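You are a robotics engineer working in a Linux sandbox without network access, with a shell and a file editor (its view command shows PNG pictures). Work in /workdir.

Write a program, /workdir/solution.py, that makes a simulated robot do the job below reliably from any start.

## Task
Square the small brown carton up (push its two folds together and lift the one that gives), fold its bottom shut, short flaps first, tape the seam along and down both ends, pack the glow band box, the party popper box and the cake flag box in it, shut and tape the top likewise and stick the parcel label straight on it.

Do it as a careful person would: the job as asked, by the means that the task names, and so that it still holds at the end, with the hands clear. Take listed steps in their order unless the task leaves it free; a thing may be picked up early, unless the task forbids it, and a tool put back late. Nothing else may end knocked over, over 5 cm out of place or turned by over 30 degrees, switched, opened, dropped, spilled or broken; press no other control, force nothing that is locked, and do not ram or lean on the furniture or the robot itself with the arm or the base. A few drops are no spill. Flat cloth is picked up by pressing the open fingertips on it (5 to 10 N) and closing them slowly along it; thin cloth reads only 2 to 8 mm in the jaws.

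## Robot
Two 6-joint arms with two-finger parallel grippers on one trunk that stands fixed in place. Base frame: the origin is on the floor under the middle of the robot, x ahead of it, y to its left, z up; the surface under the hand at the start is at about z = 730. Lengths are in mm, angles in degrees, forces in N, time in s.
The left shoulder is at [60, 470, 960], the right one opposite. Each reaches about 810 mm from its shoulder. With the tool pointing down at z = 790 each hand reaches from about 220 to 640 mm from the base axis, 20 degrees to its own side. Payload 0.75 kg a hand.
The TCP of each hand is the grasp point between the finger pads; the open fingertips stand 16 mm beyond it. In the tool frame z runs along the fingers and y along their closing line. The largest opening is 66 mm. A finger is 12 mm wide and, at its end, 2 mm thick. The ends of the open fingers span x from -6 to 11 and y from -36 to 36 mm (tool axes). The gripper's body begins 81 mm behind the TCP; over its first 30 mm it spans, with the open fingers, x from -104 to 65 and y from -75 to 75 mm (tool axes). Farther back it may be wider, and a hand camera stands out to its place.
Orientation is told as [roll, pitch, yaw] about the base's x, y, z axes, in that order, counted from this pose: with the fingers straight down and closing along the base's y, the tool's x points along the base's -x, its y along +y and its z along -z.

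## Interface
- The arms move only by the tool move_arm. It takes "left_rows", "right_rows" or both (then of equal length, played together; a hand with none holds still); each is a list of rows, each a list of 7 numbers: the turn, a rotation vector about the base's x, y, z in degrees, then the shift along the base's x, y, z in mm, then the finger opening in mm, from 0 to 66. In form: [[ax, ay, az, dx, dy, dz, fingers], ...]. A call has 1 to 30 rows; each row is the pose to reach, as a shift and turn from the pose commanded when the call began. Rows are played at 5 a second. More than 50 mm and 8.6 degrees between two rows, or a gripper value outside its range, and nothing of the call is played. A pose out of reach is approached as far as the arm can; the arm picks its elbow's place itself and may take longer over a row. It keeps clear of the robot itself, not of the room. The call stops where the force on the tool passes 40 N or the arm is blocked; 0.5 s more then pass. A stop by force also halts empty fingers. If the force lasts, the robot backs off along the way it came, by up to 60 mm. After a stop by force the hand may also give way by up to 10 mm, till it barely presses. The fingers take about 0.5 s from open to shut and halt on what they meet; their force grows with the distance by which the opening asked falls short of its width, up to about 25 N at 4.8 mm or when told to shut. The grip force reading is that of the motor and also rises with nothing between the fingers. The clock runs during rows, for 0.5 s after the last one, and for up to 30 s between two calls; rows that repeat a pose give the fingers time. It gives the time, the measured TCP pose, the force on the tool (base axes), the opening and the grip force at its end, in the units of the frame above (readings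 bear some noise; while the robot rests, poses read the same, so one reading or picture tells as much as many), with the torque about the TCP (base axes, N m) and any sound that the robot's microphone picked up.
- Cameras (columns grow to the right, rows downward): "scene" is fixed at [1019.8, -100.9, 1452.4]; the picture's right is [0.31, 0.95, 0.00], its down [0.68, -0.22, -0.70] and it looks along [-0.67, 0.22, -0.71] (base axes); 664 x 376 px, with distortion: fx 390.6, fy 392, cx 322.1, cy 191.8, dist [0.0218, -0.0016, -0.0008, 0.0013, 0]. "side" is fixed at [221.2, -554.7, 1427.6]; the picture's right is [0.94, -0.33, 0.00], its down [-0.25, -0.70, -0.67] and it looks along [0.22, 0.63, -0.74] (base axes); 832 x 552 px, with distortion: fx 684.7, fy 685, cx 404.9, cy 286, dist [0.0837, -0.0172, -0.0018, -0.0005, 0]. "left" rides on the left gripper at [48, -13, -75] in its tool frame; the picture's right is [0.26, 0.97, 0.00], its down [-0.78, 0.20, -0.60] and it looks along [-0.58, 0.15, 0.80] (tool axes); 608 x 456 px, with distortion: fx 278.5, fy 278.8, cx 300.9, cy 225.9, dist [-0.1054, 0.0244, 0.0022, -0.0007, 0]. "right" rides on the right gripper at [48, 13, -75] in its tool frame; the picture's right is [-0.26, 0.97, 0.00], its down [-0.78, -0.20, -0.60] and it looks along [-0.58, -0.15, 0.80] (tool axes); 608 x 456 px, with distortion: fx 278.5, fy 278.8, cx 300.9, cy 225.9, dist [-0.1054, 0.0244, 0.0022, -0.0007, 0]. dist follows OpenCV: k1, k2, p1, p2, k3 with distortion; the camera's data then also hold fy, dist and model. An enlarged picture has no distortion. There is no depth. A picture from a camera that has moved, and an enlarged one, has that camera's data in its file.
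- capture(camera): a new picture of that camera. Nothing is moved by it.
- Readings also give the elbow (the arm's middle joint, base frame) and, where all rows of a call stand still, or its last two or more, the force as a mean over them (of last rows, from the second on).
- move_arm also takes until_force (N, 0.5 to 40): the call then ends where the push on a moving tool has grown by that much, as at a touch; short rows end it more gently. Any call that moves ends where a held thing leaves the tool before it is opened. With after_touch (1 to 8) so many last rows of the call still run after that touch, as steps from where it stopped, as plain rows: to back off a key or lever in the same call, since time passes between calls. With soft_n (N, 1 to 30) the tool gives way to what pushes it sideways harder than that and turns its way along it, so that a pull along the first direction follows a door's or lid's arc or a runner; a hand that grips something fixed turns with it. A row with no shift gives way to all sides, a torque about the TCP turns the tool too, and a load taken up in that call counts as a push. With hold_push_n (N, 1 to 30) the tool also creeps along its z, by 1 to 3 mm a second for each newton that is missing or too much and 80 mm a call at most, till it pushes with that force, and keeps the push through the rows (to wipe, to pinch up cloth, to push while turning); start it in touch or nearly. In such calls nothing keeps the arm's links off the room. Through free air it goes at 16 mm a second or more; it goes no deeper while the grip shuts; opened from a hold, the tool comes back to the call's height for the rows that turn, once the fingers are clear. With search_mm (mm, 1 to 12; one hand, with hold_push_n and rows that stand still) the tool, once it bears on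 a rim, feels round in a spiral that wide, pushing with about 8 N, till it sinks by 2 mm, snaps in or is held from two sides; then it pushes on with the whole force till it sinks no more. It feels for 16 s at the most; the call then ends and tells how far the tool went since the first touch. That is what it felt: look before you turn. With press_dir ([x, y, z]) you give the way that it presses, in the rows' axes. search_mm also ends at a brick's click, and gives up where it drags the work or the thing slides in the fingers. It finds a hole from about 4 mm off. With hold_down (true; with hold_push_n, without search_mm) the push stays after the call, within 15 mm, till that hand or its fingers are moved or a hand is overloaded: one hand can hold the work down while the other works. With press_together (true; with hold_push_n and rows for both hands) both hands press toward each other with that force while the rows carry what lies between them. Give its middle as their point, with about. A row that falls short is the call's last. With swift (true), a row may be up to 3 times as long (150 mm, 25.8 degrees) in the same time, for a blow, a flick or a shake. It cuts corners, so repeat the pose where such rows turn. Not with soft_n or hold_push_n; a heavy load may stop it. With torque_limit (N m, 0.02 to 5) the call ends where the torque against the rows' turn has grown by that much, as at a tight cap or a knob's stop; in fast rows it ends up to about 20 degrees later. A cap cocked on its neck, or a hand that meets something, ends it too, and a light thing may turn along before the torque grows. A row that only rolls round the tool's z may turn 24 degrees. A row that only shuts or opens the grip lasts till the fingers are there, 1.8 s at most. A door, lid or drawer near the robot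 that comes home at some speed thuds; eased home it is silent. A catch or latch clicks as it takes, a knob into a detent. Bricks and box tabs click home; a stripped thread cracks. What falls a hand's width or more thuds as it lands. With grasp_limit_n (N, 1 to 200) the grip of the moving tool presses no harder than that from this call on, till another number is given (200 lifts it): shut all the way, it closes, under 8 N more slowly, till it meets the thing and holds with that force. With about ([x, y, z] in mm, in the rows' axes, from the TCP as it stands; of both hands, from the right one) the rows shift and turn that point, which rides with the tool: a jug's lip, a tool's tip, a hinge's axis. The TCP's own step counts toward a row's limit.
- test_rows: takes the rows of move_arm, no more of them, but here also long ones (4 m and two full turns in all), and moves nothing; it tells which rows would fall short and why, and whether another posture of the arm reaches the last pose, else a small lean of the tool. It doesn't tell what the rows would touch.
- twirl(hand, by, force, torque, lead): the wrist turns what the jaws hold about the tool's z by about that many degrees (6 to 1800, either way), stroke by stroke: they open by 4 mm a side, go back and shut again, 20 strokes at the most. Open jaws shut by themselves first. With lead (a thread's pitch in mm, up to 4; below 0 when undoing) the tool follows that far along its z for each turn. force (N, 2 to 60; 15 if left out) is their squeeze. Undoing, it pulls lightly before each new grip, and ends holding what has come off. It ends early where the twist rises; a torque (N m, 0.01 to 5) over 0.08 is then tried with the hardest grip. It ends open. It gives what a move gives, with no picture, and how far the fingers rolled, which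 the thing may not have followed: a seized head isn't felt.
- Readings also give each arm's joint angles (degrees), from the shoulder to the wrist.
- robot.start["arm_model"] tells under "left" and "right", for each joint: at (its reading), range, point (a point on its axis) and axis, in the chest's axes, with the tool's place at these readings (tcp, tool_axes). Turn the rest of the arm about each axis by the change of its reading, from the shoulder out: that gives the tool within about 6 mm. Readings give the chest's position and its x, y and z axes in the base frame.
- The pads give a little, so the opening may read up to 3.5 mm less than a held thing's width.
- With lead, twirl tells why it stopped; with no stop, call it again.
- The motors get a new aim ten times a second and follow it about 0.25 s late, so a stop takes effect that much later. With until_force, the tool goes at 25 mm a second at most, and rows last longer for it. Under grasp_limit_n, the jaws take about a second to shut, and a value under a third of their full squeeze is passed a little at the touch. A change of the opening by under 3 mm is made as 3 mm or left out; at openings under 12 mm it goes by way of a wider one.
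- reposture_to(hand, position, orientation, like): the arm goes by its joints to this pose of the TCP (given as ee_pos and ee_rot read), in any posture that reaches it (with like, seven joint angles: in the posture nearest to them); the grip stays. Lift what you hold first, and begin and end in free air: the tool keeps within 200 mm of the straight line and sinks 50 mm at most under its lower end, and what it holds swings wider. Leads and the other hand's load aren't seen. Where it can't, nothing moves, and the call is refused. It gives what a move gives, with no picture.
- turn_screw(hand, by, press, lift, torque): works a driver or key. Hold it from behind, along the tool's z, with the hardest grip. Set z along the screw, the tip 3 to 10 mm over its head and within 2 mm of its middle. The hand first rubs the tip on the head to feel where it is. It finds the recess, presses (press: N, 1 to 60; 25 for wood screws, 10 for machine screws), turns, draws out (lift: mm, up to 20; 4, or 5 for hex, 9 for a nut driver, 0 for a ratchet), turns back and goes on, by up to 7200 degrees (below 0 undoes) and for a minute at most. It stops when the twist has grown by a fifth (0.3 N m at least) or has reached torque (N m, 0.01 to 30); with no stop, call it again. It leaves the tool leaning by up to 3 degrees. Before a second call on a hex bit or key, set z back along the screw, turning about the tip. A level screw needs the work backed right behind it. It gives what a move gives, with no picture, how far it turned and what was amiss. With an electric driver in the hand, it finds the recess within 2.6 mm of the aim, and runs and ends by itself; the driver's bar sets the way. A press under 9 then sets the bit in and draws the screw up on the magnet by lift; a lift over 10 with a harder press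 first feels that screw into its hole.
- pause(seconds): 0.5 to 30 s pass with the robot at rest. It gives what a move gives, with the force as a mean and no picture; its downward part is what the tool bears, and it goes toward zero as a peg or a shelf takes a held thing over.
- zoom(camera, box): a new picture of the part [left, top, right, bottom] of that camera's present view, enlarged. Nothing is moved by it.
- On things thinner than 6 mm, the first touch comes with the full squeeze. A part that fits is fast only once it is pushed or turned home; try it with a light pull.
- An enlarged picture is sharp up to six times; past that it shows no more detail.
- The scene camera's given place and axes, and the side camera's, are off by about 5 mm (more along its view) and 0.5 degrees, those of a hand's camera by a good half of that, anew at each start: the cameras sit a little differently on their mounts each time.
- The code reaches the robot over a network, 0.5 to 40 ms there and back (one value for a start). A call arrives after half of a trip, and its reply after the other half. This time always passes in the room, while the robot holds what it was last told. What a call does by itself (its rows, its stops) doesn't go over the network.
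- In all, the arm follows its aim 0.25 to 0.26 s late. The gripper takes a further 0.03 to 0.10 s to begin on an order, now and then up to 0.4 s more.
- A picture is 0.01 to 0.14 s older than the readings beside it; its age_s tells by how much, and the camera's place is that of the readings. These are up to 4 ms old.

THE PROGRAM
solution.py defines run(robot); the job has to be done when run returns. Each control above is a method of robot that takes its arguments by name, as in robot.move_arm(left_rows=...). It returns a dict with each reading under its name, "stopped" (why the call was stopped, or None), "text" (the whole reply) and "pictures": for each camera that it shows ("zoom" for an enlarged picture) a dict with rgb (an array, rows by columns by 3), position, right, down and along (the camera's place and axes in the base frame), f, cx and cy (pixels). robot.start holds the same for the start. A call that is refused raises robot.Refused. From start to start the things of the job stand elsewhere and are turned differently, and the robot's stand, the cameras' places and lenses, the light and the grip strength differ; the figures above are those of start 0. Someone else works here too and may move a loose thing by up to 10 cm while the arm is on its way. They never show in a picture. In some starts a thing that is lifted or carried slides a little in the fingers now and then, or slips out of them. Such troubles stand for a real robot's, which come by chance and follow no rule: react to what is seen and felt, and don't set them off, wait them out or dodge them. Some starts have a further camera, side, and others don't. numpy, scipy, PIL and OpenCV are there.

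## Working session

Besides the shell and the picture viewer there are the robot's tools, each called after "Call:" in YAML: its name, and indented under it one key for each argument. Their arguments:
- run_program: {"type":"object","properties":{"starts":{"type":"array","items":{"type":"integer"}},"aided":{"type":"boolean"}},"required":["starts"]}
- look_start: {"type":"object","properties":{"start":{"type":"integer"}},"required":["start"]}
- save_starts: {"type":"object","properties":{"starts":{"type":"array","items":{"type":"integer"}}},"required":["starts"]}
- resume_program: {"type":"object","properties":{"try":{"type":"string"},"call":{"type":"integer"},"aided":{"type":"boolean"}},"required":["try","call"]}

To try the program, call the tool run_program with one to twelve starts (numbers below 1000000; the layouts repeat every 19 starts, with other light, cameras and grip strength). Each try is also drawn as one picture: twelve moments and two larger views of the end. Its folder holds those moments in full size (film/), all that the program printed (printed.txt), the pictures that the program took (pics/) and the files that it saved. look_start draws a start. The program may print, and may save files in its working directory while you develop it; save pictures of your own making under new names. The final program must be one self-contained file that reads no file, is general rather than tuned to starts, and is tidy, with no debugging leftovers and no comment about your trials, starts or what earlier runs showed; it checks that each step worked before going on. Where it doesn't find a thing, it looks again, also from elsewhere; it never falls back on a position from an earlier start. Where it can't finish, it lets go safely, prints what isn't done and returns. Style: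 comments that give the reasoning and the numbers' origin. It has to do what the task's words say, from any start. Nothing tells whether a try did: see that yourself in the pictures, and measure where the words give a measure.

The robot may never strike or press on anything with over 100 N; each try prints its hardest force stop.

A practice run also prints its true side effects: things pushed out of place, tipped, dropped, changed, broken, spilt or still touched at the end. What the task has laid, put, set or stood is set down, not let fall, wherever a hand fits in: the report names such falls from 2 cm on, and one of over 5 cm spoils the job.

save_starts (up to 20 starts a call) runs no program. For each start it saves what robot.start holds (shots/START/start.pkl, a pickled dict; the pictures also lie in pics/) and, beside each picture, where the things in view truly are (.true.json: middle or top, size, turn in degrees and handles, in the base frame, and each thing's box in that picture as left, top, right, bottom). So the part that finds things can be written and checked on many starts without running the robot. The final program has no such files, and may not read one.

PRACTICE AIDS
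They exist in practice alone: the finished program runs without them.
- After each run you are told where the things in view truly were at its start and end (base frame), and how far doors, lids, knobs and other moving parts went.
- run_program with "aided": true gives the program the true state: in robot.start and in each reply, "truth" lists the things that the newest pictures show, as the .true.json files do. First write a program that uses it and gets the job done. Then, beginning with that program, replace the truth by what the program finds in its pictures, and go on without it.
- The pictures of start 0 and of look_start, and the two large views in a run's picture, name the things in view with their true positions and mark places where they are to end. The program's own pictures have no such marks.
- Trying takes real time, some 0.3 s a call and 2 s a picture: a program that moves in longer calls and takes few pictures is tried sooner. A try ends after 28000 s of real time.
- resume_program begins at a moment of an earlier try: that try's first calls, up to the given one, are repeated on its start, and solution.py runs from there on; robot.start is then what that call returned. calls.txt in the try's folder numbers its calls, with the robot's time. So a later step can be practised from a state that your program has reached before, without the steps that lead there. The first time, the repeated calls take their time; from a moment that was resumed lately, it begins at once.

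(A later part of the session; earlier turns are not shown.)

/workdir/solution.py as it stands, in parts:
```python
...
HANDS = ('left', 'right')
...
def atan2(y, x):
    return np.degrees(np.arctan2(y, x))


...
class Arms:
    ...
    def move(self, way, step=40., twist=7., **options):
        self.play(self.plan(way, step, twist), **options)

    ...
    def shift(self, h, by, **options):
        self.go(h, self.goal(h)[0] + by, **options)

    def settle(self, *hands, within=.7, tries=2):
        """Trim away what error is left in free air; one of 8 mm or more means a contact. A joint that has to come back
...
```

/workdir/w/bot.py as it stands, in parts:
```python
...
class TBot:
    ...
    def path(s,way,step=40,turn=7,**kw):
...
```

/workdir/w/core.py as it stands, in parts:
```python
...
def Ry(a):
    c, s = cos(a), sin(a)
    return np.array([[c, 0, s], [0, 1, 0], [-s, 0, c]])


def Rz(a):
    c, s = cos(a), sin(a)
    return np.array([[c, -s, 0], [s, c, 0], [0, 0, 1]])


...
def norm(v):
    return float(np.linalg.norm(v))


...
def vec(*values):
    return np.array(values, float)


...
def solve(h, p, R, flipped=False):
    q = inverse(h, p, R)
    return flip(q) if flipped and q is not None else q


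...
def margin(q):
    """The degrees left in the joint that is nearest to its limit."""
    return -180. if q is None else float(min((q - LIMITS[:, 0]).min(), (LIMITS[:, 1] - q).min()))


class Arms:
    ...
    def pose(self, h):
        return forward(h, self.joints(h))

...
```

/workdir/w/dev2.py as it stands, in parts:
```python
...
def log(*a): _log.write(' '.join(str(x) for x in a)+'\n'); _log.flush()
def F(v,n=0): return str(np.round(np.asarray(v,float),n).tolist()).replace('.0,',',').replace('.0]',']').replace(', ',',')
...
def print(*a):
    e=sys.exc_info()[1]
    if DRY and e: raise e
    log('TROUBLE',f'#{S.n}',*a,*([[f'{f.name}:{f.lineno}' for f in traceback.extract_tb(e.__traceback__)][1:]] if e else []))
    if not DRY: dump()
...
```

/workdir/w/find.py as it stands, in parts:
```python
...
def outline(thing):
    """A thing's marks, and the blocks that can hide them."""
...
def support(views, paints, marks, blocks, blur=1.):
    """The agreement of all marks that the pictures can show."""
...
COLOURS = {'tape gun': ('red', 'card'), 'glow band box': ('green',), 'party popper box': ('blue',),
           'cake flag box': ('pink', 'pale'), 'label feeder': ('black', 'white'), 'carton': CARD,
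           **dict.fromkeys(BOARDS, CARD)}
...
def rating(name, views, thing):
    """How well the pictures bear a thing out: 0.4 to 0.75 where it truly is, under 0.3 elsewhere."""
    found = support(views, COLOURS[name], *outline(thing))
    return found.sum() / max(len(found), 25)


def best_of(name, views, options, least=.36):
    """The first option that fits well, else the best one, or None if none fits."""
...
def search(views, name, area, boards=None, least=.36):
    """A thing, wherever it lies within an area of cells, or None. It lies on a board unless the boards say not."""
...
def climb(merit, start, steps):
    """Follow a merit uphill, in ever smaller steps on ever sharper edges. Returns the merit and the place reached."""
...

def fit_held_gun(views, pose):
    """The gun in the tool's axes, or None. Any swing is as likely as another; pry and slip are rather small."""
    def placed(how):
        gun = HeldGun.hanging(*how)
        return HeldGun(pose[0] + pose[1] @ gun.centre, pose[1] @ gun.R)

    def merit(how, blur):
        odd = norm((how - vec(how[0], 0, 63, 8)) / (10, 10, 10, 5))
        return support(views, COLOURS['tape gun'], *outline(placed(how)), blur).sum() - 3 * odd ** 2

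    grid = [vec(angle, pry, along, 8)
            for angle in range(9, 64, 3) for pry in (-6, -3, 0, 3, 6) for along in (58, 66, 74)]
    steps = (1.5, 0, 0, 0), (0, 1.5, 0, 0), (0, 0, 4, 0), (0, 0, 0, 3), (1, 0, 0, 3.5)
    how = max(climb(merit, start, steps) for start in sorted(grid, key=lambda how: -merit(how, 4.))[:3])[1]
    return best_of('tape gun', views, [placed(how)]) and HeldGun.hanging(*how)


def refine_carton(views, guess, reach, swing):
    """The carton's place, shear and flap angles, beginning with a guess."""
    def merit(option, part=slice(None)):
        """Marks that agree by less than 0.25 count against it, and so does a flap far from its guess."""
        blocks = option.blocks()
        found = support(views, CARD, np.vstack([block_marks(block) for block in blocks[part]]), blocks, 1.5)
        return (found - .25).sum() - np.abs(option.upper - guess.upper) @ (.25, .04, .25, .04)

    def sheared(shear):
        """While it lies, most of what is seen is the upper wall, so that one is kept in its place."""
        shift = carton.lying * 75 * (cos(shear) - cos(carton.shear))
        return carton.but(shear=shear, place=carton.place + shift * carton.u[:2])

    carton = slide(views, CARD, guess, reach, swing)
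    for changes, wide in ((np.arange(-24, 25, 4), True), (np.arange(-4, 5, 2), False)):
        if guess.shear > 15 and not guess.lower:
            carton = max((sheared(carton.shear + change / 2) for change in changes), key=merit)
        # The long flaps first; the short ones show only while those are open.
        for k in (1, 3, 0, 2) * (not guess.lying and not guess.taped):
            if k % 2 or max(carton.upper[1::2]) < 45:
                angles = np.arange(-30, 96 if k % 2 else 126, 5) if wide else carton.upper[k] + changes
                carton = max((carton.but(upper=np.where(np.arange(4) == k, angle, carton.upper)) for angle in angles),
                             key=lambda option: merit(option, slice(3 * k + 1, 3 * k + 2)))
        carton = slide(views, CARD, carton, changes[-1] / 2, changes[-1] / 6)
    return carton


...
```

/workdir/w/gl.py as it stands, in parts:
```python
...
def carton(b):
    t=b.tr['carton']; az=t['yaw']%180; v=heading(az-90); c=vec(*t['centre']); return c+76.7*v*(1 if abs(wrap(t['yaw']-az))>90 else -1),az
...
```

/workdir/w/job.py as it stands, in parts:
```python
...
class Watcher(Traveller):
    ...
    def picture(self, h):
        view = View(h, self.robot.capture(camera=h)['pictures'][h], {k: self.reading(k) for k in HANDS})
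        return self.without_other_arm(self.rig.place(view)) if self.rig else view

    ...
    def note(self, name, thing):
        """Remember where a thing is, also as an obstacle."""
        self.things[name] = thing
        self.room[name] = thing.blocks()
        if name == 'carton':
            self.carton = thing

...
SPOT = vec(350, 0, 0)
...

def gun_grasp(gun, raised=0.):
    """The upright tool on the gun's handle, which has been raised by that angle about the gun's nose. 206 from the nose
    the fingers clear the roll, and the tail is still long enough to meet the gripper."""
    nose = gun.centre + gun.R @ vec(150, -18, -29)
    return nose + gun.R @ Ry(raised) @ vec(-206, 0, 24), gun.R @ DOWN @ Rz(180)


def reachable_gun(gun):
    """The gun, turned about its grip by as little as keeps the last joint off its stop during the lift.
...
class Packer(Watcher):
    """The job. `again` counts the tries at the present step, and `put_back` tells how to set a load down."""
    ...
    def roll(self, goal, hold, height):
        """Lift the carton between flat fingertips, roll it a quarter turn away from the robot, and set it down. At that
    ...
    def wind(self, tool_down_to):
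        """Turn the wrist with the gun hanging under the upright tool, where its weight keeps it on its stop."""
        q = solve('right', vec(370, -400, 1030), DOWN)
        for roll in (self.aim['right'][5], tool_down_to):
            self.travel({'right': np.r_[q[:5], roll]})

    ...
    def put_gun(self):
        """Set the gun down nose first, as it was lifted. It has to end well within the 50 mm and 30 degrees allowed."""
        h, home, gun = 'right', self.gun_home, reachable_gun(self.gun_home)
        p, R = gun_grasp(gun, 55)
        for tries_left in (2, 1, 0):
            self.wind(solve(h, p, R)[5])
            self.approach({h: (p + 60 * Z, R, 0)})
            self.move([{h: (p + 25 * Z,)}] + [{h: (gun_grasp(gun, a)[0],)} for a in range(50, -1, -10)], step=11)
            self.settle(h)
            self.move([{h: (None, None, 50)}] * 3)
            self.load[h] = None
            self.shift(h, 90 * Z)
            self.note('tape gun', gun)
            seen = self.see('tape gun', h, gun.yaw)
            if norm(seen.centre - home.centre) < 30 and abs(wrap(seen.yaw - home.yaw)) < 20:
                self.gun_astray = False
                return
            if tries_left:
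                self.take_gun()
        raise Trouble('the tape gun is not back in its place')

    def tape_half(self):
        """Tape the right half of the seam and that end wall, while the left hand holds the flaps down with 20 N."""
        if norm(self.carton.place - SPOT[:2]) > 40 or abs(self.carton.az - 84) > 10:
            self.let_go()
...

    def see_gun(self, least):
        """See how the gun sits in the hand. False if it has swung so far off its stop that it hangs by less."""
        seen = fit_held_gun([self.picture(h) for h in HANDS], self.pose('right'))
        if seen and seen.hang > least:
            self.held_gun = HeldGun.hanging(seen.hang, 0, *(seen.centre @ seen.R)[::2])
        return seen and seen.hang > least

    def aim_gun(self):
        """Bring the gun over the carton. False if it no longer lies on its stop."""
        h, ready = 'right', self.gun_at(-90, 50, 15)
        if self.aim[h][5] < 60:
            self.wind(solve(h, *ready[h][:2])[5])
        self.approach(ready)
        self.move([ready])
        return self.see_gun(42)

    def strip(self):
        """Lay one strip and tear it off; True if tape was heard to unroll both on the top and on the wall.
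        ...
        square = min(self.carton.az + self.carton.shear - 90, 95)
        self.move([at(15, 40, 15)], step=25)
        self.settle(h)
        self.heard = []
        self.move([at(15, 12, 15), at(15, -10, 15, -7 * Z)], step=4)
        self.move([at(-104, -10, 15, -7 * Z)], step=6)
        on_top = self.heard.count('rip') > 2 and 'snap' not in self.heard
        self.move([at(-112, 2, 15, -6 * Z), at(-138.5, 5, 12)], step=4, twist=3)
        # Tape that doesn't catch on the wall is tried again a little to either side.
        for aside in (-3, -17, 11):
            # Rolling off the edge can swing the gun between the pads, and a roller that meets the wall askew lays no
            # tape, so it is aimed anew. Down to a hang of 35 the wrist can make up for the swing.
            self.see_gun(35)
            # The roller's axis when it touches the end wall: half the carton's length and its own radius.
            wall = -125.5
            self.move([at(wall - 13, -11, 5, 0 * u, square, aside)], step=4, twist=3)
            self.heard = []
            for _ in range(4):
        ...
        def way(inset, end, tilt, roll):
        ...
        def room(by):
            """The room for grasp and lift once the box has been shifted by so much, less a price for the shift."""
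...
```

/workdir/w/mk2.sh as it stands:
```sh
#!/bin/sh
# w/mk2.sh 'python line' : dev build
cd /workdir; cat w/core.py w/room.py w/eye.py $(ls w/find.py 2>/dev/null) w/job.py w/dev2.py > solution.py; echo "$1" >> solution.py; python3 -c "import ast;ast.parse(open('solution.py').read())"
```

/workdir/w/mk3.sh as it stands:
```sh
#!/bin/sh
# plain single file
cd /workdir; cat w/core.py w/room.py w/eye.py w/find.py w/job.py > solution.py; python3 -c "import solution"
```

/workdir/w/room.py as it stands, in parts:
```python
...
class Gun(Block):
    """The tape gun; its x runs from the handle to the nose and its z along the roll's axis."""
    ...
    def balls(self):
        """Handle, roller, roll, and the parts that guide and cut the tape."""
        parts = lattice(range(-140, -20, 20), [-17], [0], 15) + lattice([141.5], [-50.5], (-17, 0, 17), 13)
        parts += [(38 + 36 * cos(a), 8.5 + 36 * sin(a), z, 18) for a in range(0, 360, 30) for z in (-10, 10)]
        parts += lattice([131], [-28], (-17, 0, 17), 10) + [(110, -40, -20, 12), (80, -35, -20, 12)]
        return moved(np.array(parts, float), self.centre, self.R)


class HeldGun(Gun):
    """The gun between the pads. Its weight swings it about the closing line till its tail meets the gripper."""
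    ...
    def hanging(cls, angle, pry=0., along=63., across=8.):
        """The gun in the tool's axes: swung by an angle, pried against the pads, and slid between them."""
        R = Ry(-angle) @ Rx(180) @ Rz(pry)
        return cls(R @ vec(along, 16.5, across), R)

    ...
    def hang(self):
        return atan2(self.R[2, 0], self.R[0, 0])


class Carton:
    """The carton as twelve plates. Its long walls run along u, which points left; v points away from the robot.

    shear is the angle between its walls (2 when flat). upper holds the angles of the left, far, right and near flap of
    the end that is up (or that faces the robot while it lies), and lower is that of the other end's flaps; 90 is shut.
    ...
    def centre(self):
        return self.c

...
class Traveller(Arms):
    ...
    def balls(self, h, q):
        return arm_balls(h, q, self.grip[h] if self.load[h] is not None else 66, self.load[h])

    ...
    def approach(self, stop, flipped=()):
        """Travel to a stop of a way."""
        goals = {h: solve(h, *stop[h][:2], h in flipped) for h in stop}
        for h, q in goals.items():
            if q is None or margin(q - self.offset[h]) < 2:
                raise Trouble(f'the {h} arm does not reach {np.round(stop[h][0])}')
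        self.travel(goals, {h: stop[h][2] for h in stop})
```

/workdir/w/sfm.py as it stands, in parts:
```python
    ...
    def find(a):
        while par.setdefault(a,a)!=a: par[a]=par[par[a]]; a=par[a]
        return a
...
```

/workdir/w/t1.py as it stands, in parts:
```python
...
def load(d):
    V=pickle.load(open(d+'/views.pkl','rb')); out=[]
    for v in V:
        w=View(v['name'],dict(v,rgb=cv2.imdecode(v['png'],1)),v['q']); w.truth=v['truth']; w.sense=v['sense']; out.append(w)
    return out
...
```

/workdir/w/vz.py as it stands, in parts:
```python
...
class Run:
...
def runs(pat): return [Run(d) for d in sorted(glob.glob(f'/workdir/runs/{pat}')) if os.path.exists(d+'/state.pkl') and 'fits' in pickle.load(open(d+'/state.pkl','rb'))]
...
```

View /workdir/w/m1.png

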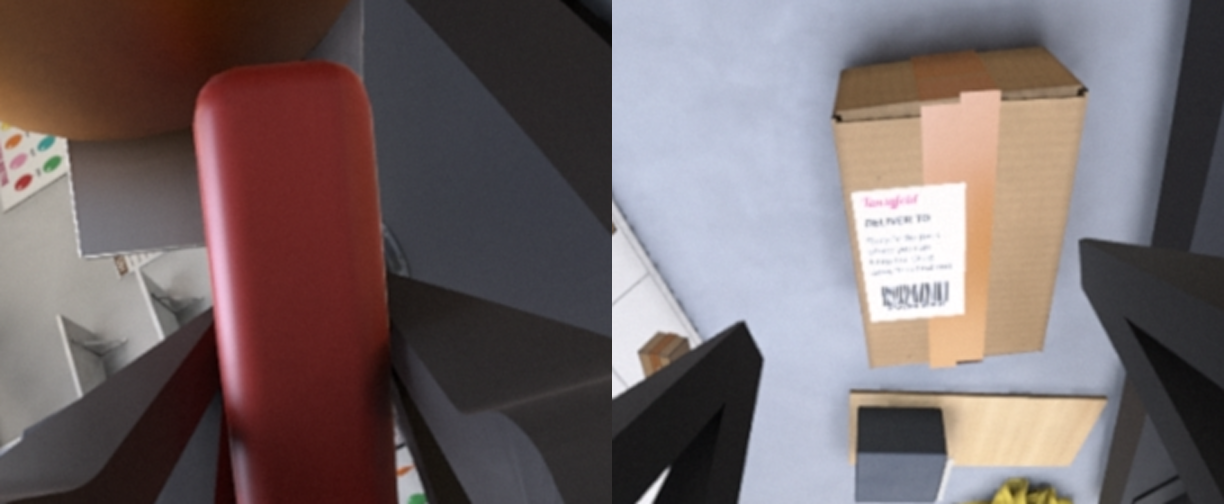

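```bash
cd /workdir && cat > w/t52.py <<'EOF'
exec(open('/workdir/w/vz.py').read())
import re
seen={}
for d in sorted(glob.glob('/workdir/runs/0[89]*')+glob.glob('/workdir/runs/10*')):
    if not os.path.exists(d+'/log.txt'): continue
    m=re.search(r'tape gun v\d+ \[([\d.-]+),([\d.-]+),768\] yaw ([\d.-]+)',open(d+'/log.txt').read())
    if m: seen.setdefault(int(d.split('start')[1])%19,tuple(map(float,m.groups())))
for k,(x,y,yaw) in sorted(seen.items()):
    g=reachable_gun(Gun(vec(x,y,768),Rz(yaw))); nose=g.centre+g.R@vec(150,-18,-29); R=gun_grasp(g)[1]
    def m(a,slid,up): return margin(solve('right',nose+g.R@Ry(a)@vec(-206-slid,0,24)+up*Z,R))
    print(k,x,y,yaw,' '.join(f'{m(*o):6.1f}' for o in((55,0,60),(70,7,60),(82,45,60),(76,45,30),(88,70,30),(70,45,60),(70,70,70))))
EOF
python3 w/t52.py
```

```text
0 452.5 -374.3 -4.7    9.1    7.8 -180.0    7.5 -180.0    8.1    8.4
1 465.2 -402.7 -8.0    8.3    7.1 -180.0    6.8 -180.0    7.4    7.6
2 419.9 -359.0 -97.7   51.5   46.9   38.7   44.9   39.7   40.1   33.7
3 394.7 -374.0 7.2    8.9    7.4    6.4    7.0    5.8    7.8    8.0
4 357.3 -365.7 0.1    8.8    7.2    6.1    6.8    5.5    7.6    7.9
5 380.6 -346.1 2.4    8.8    7.3    6.3    6.9    5.7    7.6    7.9
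6 330.1 -366.6 -81.4   52.2   47.1   38.7   45.0   39.9   40.1   33.7
7 404.6 -339.5 1.2    9.8    8.3    7.2    7.9    6.6    8.6    8.9
8 388.7 -362.3 -104.2   52.3   47.3   38.8   45.1   39.7   40.4   34.0
9 398.2 -337.0 3.8    8.1    6.7    5.8    6.4    5.2    7.0    7.3
10 347.1 -392.4 -10.5   14.1   11.7   10.2   11.2    9.3   12.3   12.7
11 463.2 -496.2 0.1    7.5    6.3 -180.0    6.1 -180.0    6.6    6.9
12 407.2 -358.3 -6.3   13.8   11.9   10.5   11.4    9.8   12.4   12.7
13 430.1 -354.1 -0.2    8.3    6.9    6.0    6.6 -180.0    7.3    7.5
14 397.9 -372.9 1.3    7.5    6.2    5.3    5.9    4.8    6.5    6.8
15 372.0 -351.4 -85.4   52.3   47.3   38.9   45.2   39.9   40.4   34.0
16 394.5 -387.0 -4.0    8.1    6.6    5.7    6.3    5.2    7.0    7.2
17 406.2 -340.7 -2.0   12.4   10.6    9.4   10.2    8.7   11.1   11.4
18 424.0 -383.9 -0.0    8.8    7.4    6.4    7.1    5.9    7.7    8.0
```

```bash
cd /workdir && cp w/find.py w/bak/find_103.py && python3 - <<'EOF'
s=open('w/find.py').read()
old=s[s.index("def fit_held_gun"):s.index("def refine_carton")]
new='''def fit_held_gun(views, pose):
    """The gun in the tool's axes, or None. Any swing is as likely as another, while pry and slip are mostly small.
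    A gun that has slid far misses its stop and hangs steeply."""
    def placed(how):
        gun = HeldGun.hanging(*how)
        return HeldGun(pose[0] + pose[1] @ gun.centre, pose[1] @ gun.R)

    def merit(how, blur):
        odd = norm((how - vec(how[0], 0, 63, 8)) / (10, 10, 10 if how[0] < 60 else 40, 5))
        return support(views, COLOURS['tape gun'], *outline(placed(how)), blur).sum() - 3 * odd ** 2

    grid = [vec(angle, pry, along, 8) for angle in range(9, 91, 3) for pry in (-6, -3, 0, 3, 6)
            for along in range(58, 75 if angle < 60 else 131, 8)]
    steps = (1.5, 0, 0, 0), (0, 1.5, 0, 0), (0, 0, 4, 0), (0, 0, 0, 3), (1, 0, 0, 3.5)
    how = max(climb(merit, start, steps) for start in sorted(grid, key=lambda how: -merit(how, 4.))[:3])[1]
    return best_of('tape gun', views, [placed(how)]) and HeldGun.hanging(*how)


'''
open('w/find.py','w').write(s.replace(old,new))
EOF
cat > w/t53.py <<'EOF'
exec(open('/workdir/w/vz.py').read())
import json
from multiprocessing import Pool
def one(a):
    d,n=a; r=Run(d); f=r.fits[n]; vs=[]
    for i in f['views']:
        v=object.__new__(View); v.__dict__.update(r.shots[i]); v.free=cv2.imdecode(v.free,0)
        ps=[p for p in sorted(glob.glob(d+'/pics/*.png'),key=lambda p:int(os.path.basename(p).split('_')[0])) if int(os.path.basename(p).split('_')[0])>0]
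        v.rgb=cv2.imread(ps[i-1])[...,::-1].copy(); assert v.name in ps[i-1],(d,i,ps[i-1]); vs.append(v)
    t=time.time(); got=fit_held_gun(vs,f['pose']); t=time.time()-t
    al=lambda g:F((g.hang,*(g.centre@g.R)[::2]),1) if g else None
    W=got and HeldGun(f['pose'][0]+f['pose'][1]@got.centre,f['pose'][1]@got.R)
    return f"{r.name} #{f['call']} {al(got)} true {al(f['true'])} r{rating('tape gun',vs,W) if got else 0:.2f} {t:.0f}s"
jobs=[]
for p in sys.argv[1:]:
    for r in runs(p): jobs+=[(r.d,n) for n,f in enumerate(r.fits) if f['kind']=='fit_held_gun']
with Pool(os.cpu_count()) as P:
    for l in P.map(one,jobs): print(l)
EOF
nproc; timeout 560 python3 w/t53.py 109_start26 109_start30 109_start23 2>&1 | tail -30
```

```text
2
109_start26 #171 [77.2,109,0.1] true [75.5,106.5,-3.5] r0.50 6s
109_start30 #158 [43,61,9.6] true [45.6,61.6,15.4] r0.47 6s
109_start30 #166 [40,58,13.7] true [40.1,62.6,16.5] r0.50 6s
109_start30 #245 [65.5,65,1] true [64.7,69.3,2.3] r0.46 6s
109_start30 #286 [47.5,63,10.7] true [47.8,65.1,15.2] r0.66 6s
109_start30 #293 [43.8,64,10.4] true [43.6,64.7,14.6] r0.41 6s
109_start30 #503 [48.7,63,9.5] true [48.8,65.1,14] r0.61 6s
109_start30 #511 [48,66,8] true [48.3,65.7,14.6] r0.50 5s
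109_start30 #593 [51.5,69,8.3] true [52.3,69.8,13.6] r0.60 5s
109_start30 #601 [52.8,68,9.6] true [53.1,70.4,14.6] r0.52 6s
109_start30 #656 [46.5,68,1.3] true [49.4,67.2,14.3] r0.64 6s
109_start30 #664 [50.4,71,10.5] true [50.8,71.7,15.4] r0.50 5s
109_start23 #172 [47.8,67,5.6] true [48.4,62.8,9.9] r0.58 5s
109_start23 #180 [44.6,60,11] true [43.2,62.4,8.8] r0.49 5s
109_start23 #263 [50.1,61,10.7] true [49.4,64.1,8.4] r0.63 6s
109_start23 #271 [49.4,63,10] true [48.2,65,7.9] r0.48 5s
109_start23 #485 [46,66,4] true [48.4,62.9,11] r0.54 5s
109_start23 #492 [45,66,8] true [45.8,62.3,10.4] r0.47 5s
109_start23 #579 [47.5,66,12.2] true [46.9,65.1,11.8] r0.75 5s
109_start23 #587 [46.8,65,11.9] true [46.4,65,12.4] r0.58 6s
109_start23 #597 None true [34.4,62.4,11] r0.00 6s
109_start23 #607 None true [28.6,62.8,10.9] r0.00 5s
109_start23 #621 None true [25.5,62.9,10.7] r0.00 6s
```

```bash
cd /workdir && sed -n 474,575p w/job.py; grep -n "shear" w/job.py w/find.py | grep -v "^w/job.py:\(1[7-9]\|2[01]\|4[0-7]\)[0-9]:" | cut -c1-170
```

```text
    def roll(self, goal, hold, height):
        """Lift the carton between flat fingertips, roll it a quarter turn away from the robot, and set it down. At that
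        height of its middle, its flaps swing clear of the table. 16 N hold it without denting it."""
        start = self.carton

        def at(k, z, gap=0., force=16. + 2 * self.again, up=0.):
            place = start.place + k * (goal.place - start.place)
            return clamp_stop(vec(*place, z), start.az + k * (goal.az - start.az), 90 * k, hold, gap - slack, force, up)

        low, end, slack = start.c[2], goal.c[2], 0.
        self.arrive(at(0, low, 25, 0, 60), flipped=HANDS)
        self.maybe = [start, goal]
        self.move([at(0, low, 15, 0)])
        self.settle(*HANDS)
        # Take up the slack till the hands just touch the walls, so that the squeeze is the one that is meant.
        for _ in range(3):
            self.move([at(0, low)], step=4)
            slack += np.clip((self.error('right') - self.error('left')) @ start.u / 2, -1, 2.5)
        self.move([at(k, height) for k in np.linspace(0, 1, 15)] + [at(1, end + 15)], step=20)
        self.move([at(1, end - 1), at(1, end - 1, 0, 0), at(1, end, 7 + slack, 0), at(1, end, 15, 0, 15)], step=4)
        self.move([at(1, end, 30, 0, 45), at(1, end, 45, 0, 110)])
        self.see_turned(goal)

    def see_turned(self, goal):
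        self.carton = goal
        self.see_carton()
        if self.carton.lying != goal.lying:
            raise Trouble('the carton has not turned')

    def stand_up(self):
        """The flaps that face the robot come up; they are the bottom."""
        if self.carton.lying:
            if self.carton.shear < 70:
                self.square()
            self.roll(Carton(SPOT - 15 * X, 81.), (-12, 35), 915)

    def turn_over(self):
        """Two quarter turns. The first sets the carton far out, so that its open end, facing the robot, is in reach."""
        if not self.carton.lower:
            self.roll(Carton((470, 10), 90., lying=True, lower=90.), (-48, 12), 895)
        if self.carton.lying:
            self.set_upright()

    def set_upright(self):
        """Pinch both short top flaps and turn them up, with the carton's lowest edge 18 over the table."""
        start, goal = self.carton, Carton(SPOT + 10 * X, 85., lower=90.)

        def at(k, opening, lift=0., back=0., up=0.):
            M = Rz(start.az + k * (goal.az - start.az) - 90) @ Ry(90 * k)
            height = lift + 78.5 * cos(90 * k) + 52 * sin(90 * k)
            c = vec(*(start.place + k * (goal.place - start.place)), TABLE + height)
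            R = M @ lean(0, 59)
            return {h: (c + M @ vec(-110, s * 111.7, 20) - back * R[:, 2] + up * Z, R, opening)
                    for h, s in SIDE.items()}

        self.arrive(at(0, 40, back=55, up=30))
        self.maybe = [start, goal]
        self.move([at(0, 40, back=50), at(0, 40)], step=12)
        self.settle(*HANDS)
        self.move([at(0, 0), at(0, 0), at(0, 0)], grasp_limit_n=200)
        self.move([at(k, 0, 18) for k in np.linspace(0, 1, 13)], step=15)
        self.move([at(1, 0, -1)], step=5)
        self.move([at(1, 40, -1)] * 3 + [at(1, 40, up=50)], step=15)
        self.see_turned(goal)

    def shove(self, place, by):
        """Slide and turn the shut carton between the pads of two fingers. Both hands reach it only while the line
        between them lies within 45 degrees of the robot's y, so they go by its ends and its sides in turn."""
        def at(c, line, out, force=0., up=0.):
            stop = {}
            for h, s in SIDE.items():
                side, pad = s * heading(line), (1, s * 33, 16)
                R = tool(-sin(33) * side - cos(33) * Z, heading(line))
                stop[h] = (*tip(c + out * side + (32 + up) * Z, R, pad), 66, wrench(-force * side, R @ pad))
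            return stop

        for _ in range(6):
            start = self.carton
            quarters = int(np.ceil(((42 if by >= 0 else 48) - start.az) / 90))
            line, half = start.az + 90 * quarters, (113.5, 78.5)[quarters % 2]
            part, end = np.clip(by, min(0, 45 - line), max(0, 135 - line)), vec(*place[:2], start.c[2])
            self.arrive(at(start.c, line, half + 15, 0, 40))
            self.maybe = [start.but(az=start.az + k * part) for k in (0, .5, 1)]
            self.move([at(start.c, line, half + 12)], step=20)
            self.move([at(start.c, line, half, 7)], step=6)
            self.move([at(start.c + k * (end - start.c), line + k * part, half, 7) for k in np.linspace(0, 1, 10)],
                      step=20, twist=5)
            self.move([at(end, line + part, half), at(end, line + part, half + 10),
                       at(end, line + part, half + 8, 0, 40)], step=12)
            self.see_carton(place=end, az=start.az + part)
            by -= self.carton.az - start.az
            if abs(by) < 5 and norm(self.carton.place - place[:2]) < 20:
                self.note('carton', self.carton.but(az=self.carton.az % 180))
                return
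        raise Trouble('the carton does not turn')

    def turn_round(self):
        """Half a turn, to az = 84: turned by that little from the robot's y, the gun's stroke is easiest to reach."""
        self.shove(SPOT, 264 - self.carton.az)

    # ------------------------------------------------------------ flaps

w/job.py:220:        return self.carton.but(place=self.fold(90) - 110 * self.carton.u, shear=90.)
w/job.py:357:        way = [plan.both(carton.shear, 7)] + [plan.both(a) for a in (20, 45, 60, 75, 90) if a > carton.shear]
w/job.py:362:        sheet = gaps(rim, self.blocks('table', 'carton')).min() if carton.shear < 15 else 99
w/job.py:395:            if self.carton.shear < 15:
w/job.py:506:            if self.carton.shear < 70:
w/job.py:794:        square = min(self.carton.az + self.carton.shear - 90, 95)
w/find.py:170:        return Carton(place, 90 + wrap(yaw, 180), lying=True, shear=2.)
w/find.py:395:    """The carton's place, shear and flap angles, beginning with a guess."""
w/find.py:402:    def sheared(shear):
w/find.py:404:        shift = carton.lying * 75 * (cos(shear) - cos(carton.shear))
w/find.py:405:        return carton.but(shear=shear, place=carton.place + shift * carton.u[:2])
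w/find.py:409:        if guess.shear > 15 and not guess.lower:
w/find.py:410:            carton = max((sheared(carton.shear + change / 2) for change in changes), key=merit)
w/find.py:423:    and an open tube also at other shears."""
w/find.py:427:    shears = (2, 20, 40, 60, 80) if guess.lying and not guess.lower else (guess.shear,)
w/find.py:428:    far = (refine_carton(views, guess.but(shear=a), 120, 24) for a in shears)
```

```bash
cd /workdir && python3 - <<'EOF'
import glob,re,collections
c=collections.Counter()
for d in glob.glob('runs/09*/log.txt')+glob.glob('runs/109*/log.txt'):
    t=open(d).read()
    if '== 8' in t and '== 7' in t:
        m=re.findall(r'carton v\d+ \S+ az \S+ sh (\d+).*true \S+ az \S+ sh (\d+)',t[t.index('== 7'):t.index('== 8')])
        if m: c[m[-1]]+=1
print(c)
s=open('w/job.py').read()
def rep(a,b):
    global s
    assert s.count(a)==1,(s.count(a),a); s=s.replace(a,b)
rep('''        """Two quarter turns. The first sets the carton far out, so that its open end, facing the robot, is in reach."""
        if not self.carton.lower:
            self.roll(Carton((470, 10), 90., lying=True, lower=90.), (-48, 12), 895)
''','''        """Two quarter turns. The first sets the carton far out, so that its open end, facing the robot, is in reach.
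        Seen from that end, what little shear the card has kept goes the other way."""
        if not self.carton.lower:
            self.roll(Carton((470, 10), 90., lying=True, shear=180 - self.carton.shear, lower=90.), (-48, 12), 895)
''')
rep("Carton(SPOT + 10 * X, 85., lower=90.)","Carton(SPOT + 10 * X, 85., shear=self.carton.shear, lower=90.)")
rep('''def gun_grasp(gun, raised=0.):''','''def gun_grasp(gun, raised=0., slid=0.):''')
rep("vec(-206, 0, 24)","vec(-206 - slid, 0, 24)")
rep(s[s.index("        p, R = gun_grasp(gun, 55)\n        for tries_left"):s.index("            self.shift(h, 90 * Z)\n            self.note('tape gun', gun)")],
'''        for tries_left in (2, 1, 0):
            self.wind(solve(h, *gun_grasp(gun, 55))[5])
            steepest, slid = 55, 0
            # A gun that has slid in the fingers hangs lower, and needs a longer and steeper arc.
            if self.see_gun(60, 100):
                self.load[h], steepest, slid = self.held_gun.balls(), self.held_gun.hang, self.held_gun.slid
            p, R = gun_grasp(gun, steepest, slid)
            self.approach({h: (p + 45 * Z, R, 0)})
            arc = [{h: (gun_grasp(gun, a, slid)[0],)} for a in np.linspace(steepest - 5, 0, 6)]
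            self.move([{h: (p + 25 * Z,)}] + arc, step=11)
            self.settle(h)
            self.load[h] = None
            self.move([{h: (None, None, 50)}] * 3)
''')
rep('''        self.take_gun()
        for _ in range(3):
            if not self.aim_gun() or self.strip():
                break
        self.put_gun()
''','''        # Each strip gets a fresh grip, as a failed one may have moved the gun in the hand.
        for _ in range(3):
            self.take_gun()
            laid = self.aim_gun() and self.strip()
            self.put_gun()
            if laid:
                break
''')
rep(s[s.index("    def see_gun(self, least):"):s.index("    def aim_gun(self):")],
'''    def see_gun(self, least, most=60):
        """Whether the gun is seen to hang in the hand by an angle between these. If so, its place there is noted."""
        seen = fit_held_gun([self.picture(h) for h in HANDS], self.pose('right'))
        if not seen or not least < seen.hang < most:
            return False
        self.held_gun = HeldGun.hanging(seen.hang, 0, *(seen.centre @ seen.R)[::2])
        return True

''')
rep('''        square = min(self.carton.az + self.carton.shear - 90, 95)
''','''        # The heading that is square to the end wall, and a degree more: a push then holds the gun against its stop.
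        square = min(self.carton.az + self.carton.shear - 89, 95)
''')
rep('''        # Tape that doesn't catch on the wall is tried again a little to either side.
        for aside in (-3, -17, 11):''','''        # Tape that doesn't catch on the wall is tried once more, a little to the side.
        for aside in (-3, -10):''')
open('w/job.py','w').write(s)
s=open('w/room.py').read()
rep('''        return atan2(self.R[2, 0], self.R[0, 0])
''','''        return atan2(self.R[2, 0], self.R[0, 0])

    @property
    def slid(self):
        """By how much it has slid toward its nose."""
        return self.centre @ self.R[:, 0] - 63
''')
open('w/room.py','w').write(s)
EOF
w/mk3.sh; awk 'length>120' solution.py
cat > w/hook3.py <<'EOF'

_gg=gun_grasp; SLIDE=[]
_tg=Packer.take_gun
def take_gun(self):
    global gun_grasp
    s=SLIDE.pop(0) if SLIDE else 0
    gun_grasp=lambda gun,raised=0.,slid=0.:_gg(gun,raised,slid+s)
    try: _tg(self)
    finally: gun_grasp=_gg
Packer.take_gun=take_gun
EOF
w/mk2.sh "UNTIL=6"; sed -n 149,153p runs/109_start26/calls.txt
```

```text
Counter({('88', '88'): 5, ('87', '87'): 4, ('88', '87'): 3, ('87', '88'): 3, ('89', '88'): 3, ('89', '89'): 1})
149 289.7 s move_arm
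150 290.5 s move_arm
151 290.5 s capture
152 296.0 s move_arm
153 296.7 s move_arm
```

Call:
resume_program:
  try: "109_start26"
  call: 151
  aided: true

```text
start 26: the program ran to its end; ended at 504 s after 90 calls; force stops 0; side effects: none; picture: runs/110_start26/film.png
truly, at the start (base frame, mm): small brown carton middle [380.0, 105.0, 732.0], turned -90.0 degrees; glow band box middle [350.0, -225.0, 757.0], turned 0.0 degrees; small brown carton inside top [335.0, 105.0, 808.0], turned -90.0 degrees; party popper box middle [360.0, 335.0, 760.0], turned -90.0 degrees; cake flag box middle [275.0, 335.0, 755.0], turned -90.0 degrees; parcel label middle [475.0, 335.0, 814.0], turned -90.0 degrees; order board middle [400.0, 335.0, 734.0], turned -90.0 degrees; label feeder middle [501.0, 335.0, 776.0], turned -90.0 degrees; small brown carton back bottom flap middle [291.0, -45.0, 741.0], turned to 0.0 degrees (shut 90.0, open 0.0); small brown carton back wall middle [380.0, -45.0, 741.0], turned to 178.0 degrees (shut 90.0, open 0.0); small brown carton right bottom flap middle [295.0, -80.0, 734.0], turned to -0.0 degrees (shut 90.0, open 0.0); small brown carton left wall middle [380.0, 140.0, 738.0], turned to 2.0 degrees (shut 90.0, open 0.0); small brown carton left bottom flap middle [295.0, 140.0, 738.0], turned to 0.0 degrees (shut 90.0, open 0.0); small brown carton front bottom flap middle [291.0, 105.0, 732.0], turned to 0.0 degrees (shut 90.0, open 0.0); yellow birthday t-shirt middle [350.0, 619.0, 758.0], its own corners (two of the hem, then the upper outer ends) [[287.0, 637.0, 732.0], [316.0, 550.0, 732.0], [346.0, 523.0, 731.0], [306.0, 701.0, 731.0]], the middle of its top edge [450.0, 598.0, 732.0], 20%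 lying open; small brown carton left top flap middle [465.0, 140.0, 738.0], turned to 0.0 degrees (shut 90.0, open 0.0)
truly, at the end (base frame, mm): small brown carton middle [279.0, 12.0, 856.0], turned -96.0 degrees; glow band box middle [350.0, -225.0, 757.0], turned 0.0 degrees; small brown carton inside top [356.0, 4.0, 901.0], turned -96.0 degrees; party popper box middle [360.0, 335.0, 760.0], turned -90.0 degrees; cake flag box middle [275.0, 335.0, 755.0], turned -90.0 degrees; parcel label middle [475.0, 335.0, 814.0], turned -90.0 degrees; small brown carton right bottom flap middle [349.0, -72.0, 903.0], turned to 90.0 degrees (shut 90.0, open 0.0); small brown carton left bottom flap middle [362.0, 74.0, 903.0], turned to 90.0 degrees (shut 90.0, open 0.0); small brown carton right wall middle [343.0, -110.0, 856.0], turned to 87.6 degrees (shut 90.0, open 0.0); small brown carton left wall middle [368.0, 112.0, 856.0], turned to 87.6 degrees (shut 90.0, open 0.0); small brown carton front bottom flap middle [317.0, 8.0, 907.0], turned to 90.3 degrees (shut 90.0, open 0.0); small brown carton back bottom flap middle [393.0, -6.0, 907.0], turned to 90.3 degrees (shut 90.0, open 0.0); small brown carton back wall middle [431.0, -10.0, 856.0], turned to 92.4 degrees (shut 90.0, open 0.0); red tape gun middle [407.0, -344.0, 768.0], turned 1.0 degrees; small brown carton right top flap middle [343.0, -110.0, 772.0], turned to -0.0 degrees (shut 90.0, open 0.0); small brown carton left top flap middle [368.0, 112.0, 772.0], turned to -0.0 degrees (shut 90.0, open 0.0)
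truly, parts that move: small brown carton back bottom flap turns from 90 (shut) to 0 (open) degrees: 0 at the start, 0 to 90.3 on the way, 90.3 at the end; small brown carton back wall turns from 90 (shut) to 0 (open) degrees: 178 at the start, 45 to 178 on the way, 92.4 at the end; small brown carton right bottom flap turns from 90 (shut) to 0 (open) degrees: -0 at the start, -0 to 121.8 on the way, 90 at the end; small brown carton left wall turns from 90 (shut) to 0 (open) degrees: 2 at the start, 2 to 135 on the way, 87.6 at the end; small brown carton left bottom flap turns from 90 (shut) to 0 (open) degrees: 0 at the start, 0 to 129 on the way, 90 at the end; small brown carton front bottom flap turns from 90 (shut) to 0 (open) degrees: 0 at the start, 0 to 90.3 on the way, 90.3 at the end; small brown carton left top flap turns from 90 (shut) to 0 (open) degrees: 0 at the start, 0 to 0 on the way, -0 at the end; small brown carton front top flap turns from 90 (shut) to 0 (open) degrees: 0 at the start, -9 to 1.6 on the way, 1.4 at the end
```

```bash
cd /workdir && cut -c1-200 runs/110_start26/log.txt; grep "take_gun\|put_gun" runs/110_start26/trace.txt | cut -c1-120
```

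```text
resumed /workdir/runs/109_start26/keys.pkl 5 0.0
== 5 taping the bottom at call 151, 0s 92 MB
#154 tape gun v1 [404.9,-339.5,768] yaw 1.1 r0.76 | true None 
#171 held_gun v4 [24.6,-15.1,47.6] hang 67.8 pry -1.5 r0.40 | true [23.9,-16.6,56.1] hang 64.4 pry 0.2 5s
#177 held_gun v6 [24.9,-13.8,46.8] hang 66.9 pry -3.0 r0.37 | true [26.8,-11.7,59] hang 64.4 pry -1.0 5s
#184 tape gun v7 [420.4,-339.4,768] yaw 1.0 r0.77 | true None 
#187 tape gun v8 [420.5,-339.6,768] yaw 1.2 r0.74 | true None 
#204 held_gun v11 [47.7,-16.9,37.2] hang 46.0 pry 0.4 r0.62 | true [49,-16.7,32.2] hang 47.3 pry -0.2 5s
#212 held_gun v13 [56,-16.5,34.1] hang 43.8 pry -0.0 r0.52 | true [50.6,-16,28.1] hang 42.4 pry -0.0 6s
#226 held_gun v15 [48.5,-13.8,35.3] hang 47.9 pry -2.6 r0.53 | true [52.2,-9.1,36.1] hang 47.5 pry -4.0 5s
#235 tape gun v16 [403.3,-339.1,768] yaw 1.5 r0.78 | true None 
#241 carton v18 [351.9,2] az 84.5 sh 86 [90,90,90,90] r0.54 | true [354.9,0.9] az 84.0 sh 88 [90,90,90,90] 
   tape ......#########
== done at call 241, 327s
#157 take_gun:2005 r p=[351,-358,765] e=[2.1,1.1,2.4] F=[1,1,4] w=49.9 
#160 take_gun:2007 r p=[349,-359,763] e=[-0.5,-0.3,-0.1] F=[1,-2,8] w=21.9 
#161 take_gun:2013 r p=[455,-357,927] e=[-1.6,-0.6,-4.3] F=[-10,-2,-3] w=23.6 
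#162 take_gun:2014 r p=[505,-356,946] e=[-2.6,-0.6,-5] F=[-13,-3,-6] w=21.8 
#163 take_gun:2015 r p=[470,-370,994] e=[0,-0.4,-6.5] F=[12,4,-2] w=21.8 
#179 put_gun:2038 r p=[368,-359,774] e=[7.6,-0.6,10.7] F=[-4,-6,27] w=22.1 
#180 put_gun:2041 r p=[363,-358,764] e=[2.3,0.6,0.8] F=[1,0,3] w=49.9 
#181 put_gun:2042 r p=[363,-357,855] e=[2.9,1,1.8] F=[0,-1,-6] w=49.9 
#190 take_gun:2005 r p=[367,-357,764] e=[1.9,1.7,1.1] F=[2,1,3] w=49.9 
#193 take_gun:2007 r p=[365,-357,763] e=[0.1,1.4,-0.2] F=[1,-1,5] w=22.1 
#194 take_gun:2013 r p=[470,-355,927] e=[-2.6,1.5,-4.6] F=[-12,-3,-5] w=21.9 
#195 take_gun:2014 r p=[520,-354,945] e=[-2.5,1.5,-6.1] F=[-13,-2,-6] w=21.8 
#196 take_gun:2015 r p=[487,-369,994] e=[1.1,0.3,-7.1] F=[14,3,-3] w=21.8 
#228 put_gun:2038 r p=[351,-360,763] e=[2.1,-1.8,0.3] F=[3,-2,3] w=22.1 
#231 put_gun:2041 r p=[350,-358,763] e=[0.3,0.2,0.5] F=[1,-1,3] w=49.9 
#232 put_gun:2042 r p=[349,-358,854] e=[-0.6,1,0.9] F=[-0,-1,-6] w=49.9 
```

```bash
cd /workdir && w/mk2.sh "$(cat w/hook3.py)
UNTIL=6; SLIDE[:]=[35,60]"; grep "== 5" runs/109_start30/log.txt
```

```text
== 5 taping the bottom at call 141, 360s 294 MB
```

Call:
resume_program:
  try: "109_start26"
  call: 151
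  aided: true

```text
start 26: the program ran to its end; ended at 433 s after 61 calls; force stops 5, the hardest at 46 N; side effects: ship carton back bottom is still touched; ship carton front bottom is still touched; ship gun is still touched; picture: runs/111_start26/film.png
truly, at the start (base frame, mm): small brown carton middle [380.0, 105.0, 732.0], turned -90.0 degrees; glow band box middle [350.0, -225.0, 757.0], turned 0.0 degrees; small brown carton inside top [335.0, 105.0, 808.0], turned -90.0 degrees; party popper box middle [360.0, 335.0, 760.0], turned -90.0 degrees; cake flag box middle [275.0, 335.0, 755.0], turned -90.0 degrees; parcel label middle [475.0, 335.0, 814.0], turned -90.0 degrees; order board middle [400.0, 335.0, 734.0], turned -90.0 degrees; label feeder middle [501.0, 335.0, 776.0], turned -90.0 degrees; small brown carton back bottom flap middle [291.0, -45.0, 741.0], turned to 0.0 degrees (shut 90.0, open 0.0); small brown carton back wall middle [380.0, -45.0, 741.0], turned to 178.0 degrees (shut 90.0, open 0.0); small brown carton right bottom flap middle [295.0, -80.0, 734.0], turned to -0.0 degrees (shut 90.0, open 0.0); small brown carton left wall middle [380.0, 140.0, 738.0], turned to 2.0 degrees (shut 90.0, open 0.0); small brown carton left bottom flap middle [295.0, 140.0, 738.0], turned to 0.0 degrees (shut 90.0, open 0.0); small brown carton front bottom flap middle [291.0, 105.0, 732.0], turned to 0.0 degrees (shut 90.0, open 0.0); yellow birthday t-shirt middle [350.0, 619.0, 758.0], its own corners (two of the hem, then the upper outer ends) [[287.0, 637.0, 732.0], [316.0, 550.0, 732.0], [346.0, 523.0, 731.0], [306.0, 701.0, 731.0]], the middle of its top edge [450.0, 598.0, 732.0], 20% lying open; small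 brown carton left top flap middle [465.0, 140.0, 738.0], turned to 0.0 degrees (shut 90.0, open 0.0)
truly, at the end (base frame, mm): small brown carton middle [282.0, 9.0, 856.0], turned -97.0 degrees; glow band box middle [350.0, -225.0, 757.0], turned 0.0 degrees; small brown carton inside top [358.0, 0.0, 901.0], turned -97.0 degrees; party popper box middle [360.0, 335.0, 760.0], turned -90.0 degrees; cake flag box middle [275.0, 335.0, 755.0], turned -90.0 degrees; parcel label middle [475.0, 335.0, 814.0], turned -90.0 degrees; small brown carton left bottom flap middle [365.0, 71.0, 904.0], turned to 89.4 degrees (shut 90.0, open 0.0); red tape gun middle [441.0, -345.0, 884.0], turned -160.0 degrees; small brown carton left wall middle [371.0, 108.0, 856.0], turned to 87.8 degrees (shut 90.0, open 0.0); small brown carton front bottom flap middle [319.0, 4.0, 916.0], turned to 77.2 degrees (shut 90.0, open 0.0); small brown carton back bottom flap middle [398.0, -10.0, 919.0], turned to 71.9 degrees (shut 90.0, open 0.0); small brown carton back wall middle [434.0, -14.0, 856.0], turned to 92.2 degrees (shut 90.0, open 0.0); small brown carton right bottom flap middle [351.0, -76.0, 904.0], turned to 89.2 degrees (shut 90.0, open 0.0); small brown carton left top flap middle [371.0, 108.0, 772.0], turned to -0.0 degrees (shut 90.0, open 0.0); small brown carton front top flap middle [282.0, 9.0, 768.0], turned to 0.4 degrees (shut 90.0, open 0.0); tape gun board middle [410.0, -315.0, 734.0], turned -90.0 degrees
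truly, parts that move: small brown carton back bottom flap turns from 90 (shut) to 0 (open) degrees: 0 at the start, 0 to 90.3 on the way, 71.9 at the end; small brown carton back wall turns from 90 (shut) to 0 (open) degrees: 178 at the start, 92.2 to 178 on the way, 92.2 at the end; small brown carton right bottom flap turns from 90 (shut) to 0 (open) degrees: -0 at the start, -0 to 90 on the way, 89.2 at the end; small brown carton left wall turns from 90 (shut) to 0 (open) degrees: 2 at the start, 2 to 87.8 on the way, 87.8 at the end; small brown carton left bottom flap turns from 90 (shut) to 0 (open) degrees: 0 at the start, 0 to 90 on the way, 89.4 at the end; small brown carton front bottom flap turns from 90 (shut) to 0 (open) degrees: 0 at the start, 0 to 90.3 on the way, 77.2 at the end; small brown carton left top flap turns from 90 (shut) to 0 (open) degrees: 0 at the start, 0 to 0 on the way, -0 at the end; small brown carton front top flap turns from 90 (shut) to 0 (open) degrees: 0.6 at the start, -0.2 to 0.6 on the way, 0.4 at the end
```

```bash
cd /workdir && cut -c1-260 runs/111_start26/log.txt; grep "take_gun\|put_gun" runs/111_start26/trace.txt | cut -c1-120
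```

```text
resumed /workdir/runs/110_start26/keys.pkl 5 0.0
== 5 taping the bottom at call 151, 0s 90 MB
#154 tape gun v1 [404.9,-339.4,768] yaw 1.2 r0.75 | true None 
#171 held_gun v4 [38.9,-14.6,92.2] hang 74.0 pry -1.1 r0.42 | true [38.3,-13.3,87] hang 76.5 pry -1.5 5s
#177 held_gun v6 None  | true [28.6,-11.5,95.4] hang 85.2 pry -0.8 5s
#179 jump right
#180 STOPPED stopped in row 7 (right hand): the force on the tool passed its limit at 44 N (the reading
TROUBLE #180 Trouble with taping the bottom: stopped in row 7 (right hand): the force on the tool passed its limit at 44 N (the readings are from after the stop); the commanded pose is now the measured one ['tape_half:2067', 'put_gun:2038', 'move:370', 'play:2
#183 jump right
#186 held_gun v8 None  | true [5.7,-13,91.3] hang 102.1 pry 0.3 5s
#188 STOPPED stopped in row 11 (right hand): the force on the tool passed its limit at 41 N (the readin
TROUBLE #188 Trouble with taping the bottom: stopped in row 11 (right hand): the force on the tool passed its limit at 41 N (the readings are from after the stop); the commanded pose is now the measured one ['let_go:1655', 'put_gun:2038', 'move:370', 'play:248
#191 jump right
#194 held_gun v10 None  | true [3.1,-7.2,51] hang 112.9 pry -6.4 5s
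#196 STOPPED stopped in row 11 (right hand): the force on the tool passed its limit at 46 N (the readin
TROUBLE #196 Trouble with taping the bottom: stopped in row 11 (right hand): the force on the tool passed its limit at 46 N (the readings are from after the stop); the commanded pose is now the measured one ['let_go:1655', 'put_gun:2038', 'move:370', 'play:248
#199 jump right
#202 held_gun v12 None  | true [2.2,-7.1,51.4] hang 113.8 pry -6.4 5s
#204 STOPPED stopped in row 12 (right hand): the force on the tool passed its limit at 42 N (the readin
TROUBLE #204 Trouble with taping the bottom: stopped in row 12 (right hand): the force on the tool passed its limit at 42 N (the readings are from after the stop); the commanded pose is now the measured one ['let_go:1655', 'put_gun:2038', 'move:370', 'play:248
#207 jump right
#210 held_gun v14 None  | true [3.7,-8,50.1] hang 112.4 pry -5.1 5s
#212 STOPPED stopped in row 11 (right hand): the force on the tool passed its limit at 45 N (the readin
FAILED #212 ['let_go:1655', 'put_gun:2038', 'move:370', 'play:2483', 'play:353']
#157 take_gun:2005 r p=[316,-359,765] e=[1.8,0.5,1.6] F=[1,0,5] w=49.9 
#160 take_gun:2007 r p=[313,-358,763] e=[-1.2,1,0.1] F=[1,-1,6] w=22.1 
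#161 take_gun:2013 r p=[433,-356,956] e=[-3.4,1,-4.3] F=[-9,-2,-5] w=22.1 
#162 take_gun:2014 r p=[493,-353,979] e=[-2.8,2.3,-4.6] F=[-13,-3,-7] w=21.9 
#163 take_gun:2015 r p=[458,-369,1027] e=[-0.6,2.1,-6.4] F=[12,4,-2] w=21.8 
#180 put_gun:2038 r p=[454,-353,965] e=[0,0,0] F=[-5,-3,3] w=29.7 
#188 put_gun:2038 r p=[435,-353,935] e=[0,0,0] F=[-8,-4,-2] w=23.7 
#196 put_gun:2038 r p=[432,-356,934] e=[0,0,0] F=[-9,-3,-4] w=23.4 
#204 put_gun:2038 r p=[431,-348,933] e=[0,0,0] F=[-8,-2,-3] w=25.1 
#212 put_gun:2038 r p=[433,-354,934] e=[0,0,0] F=[-9,-3,-6] w=23.6 
```

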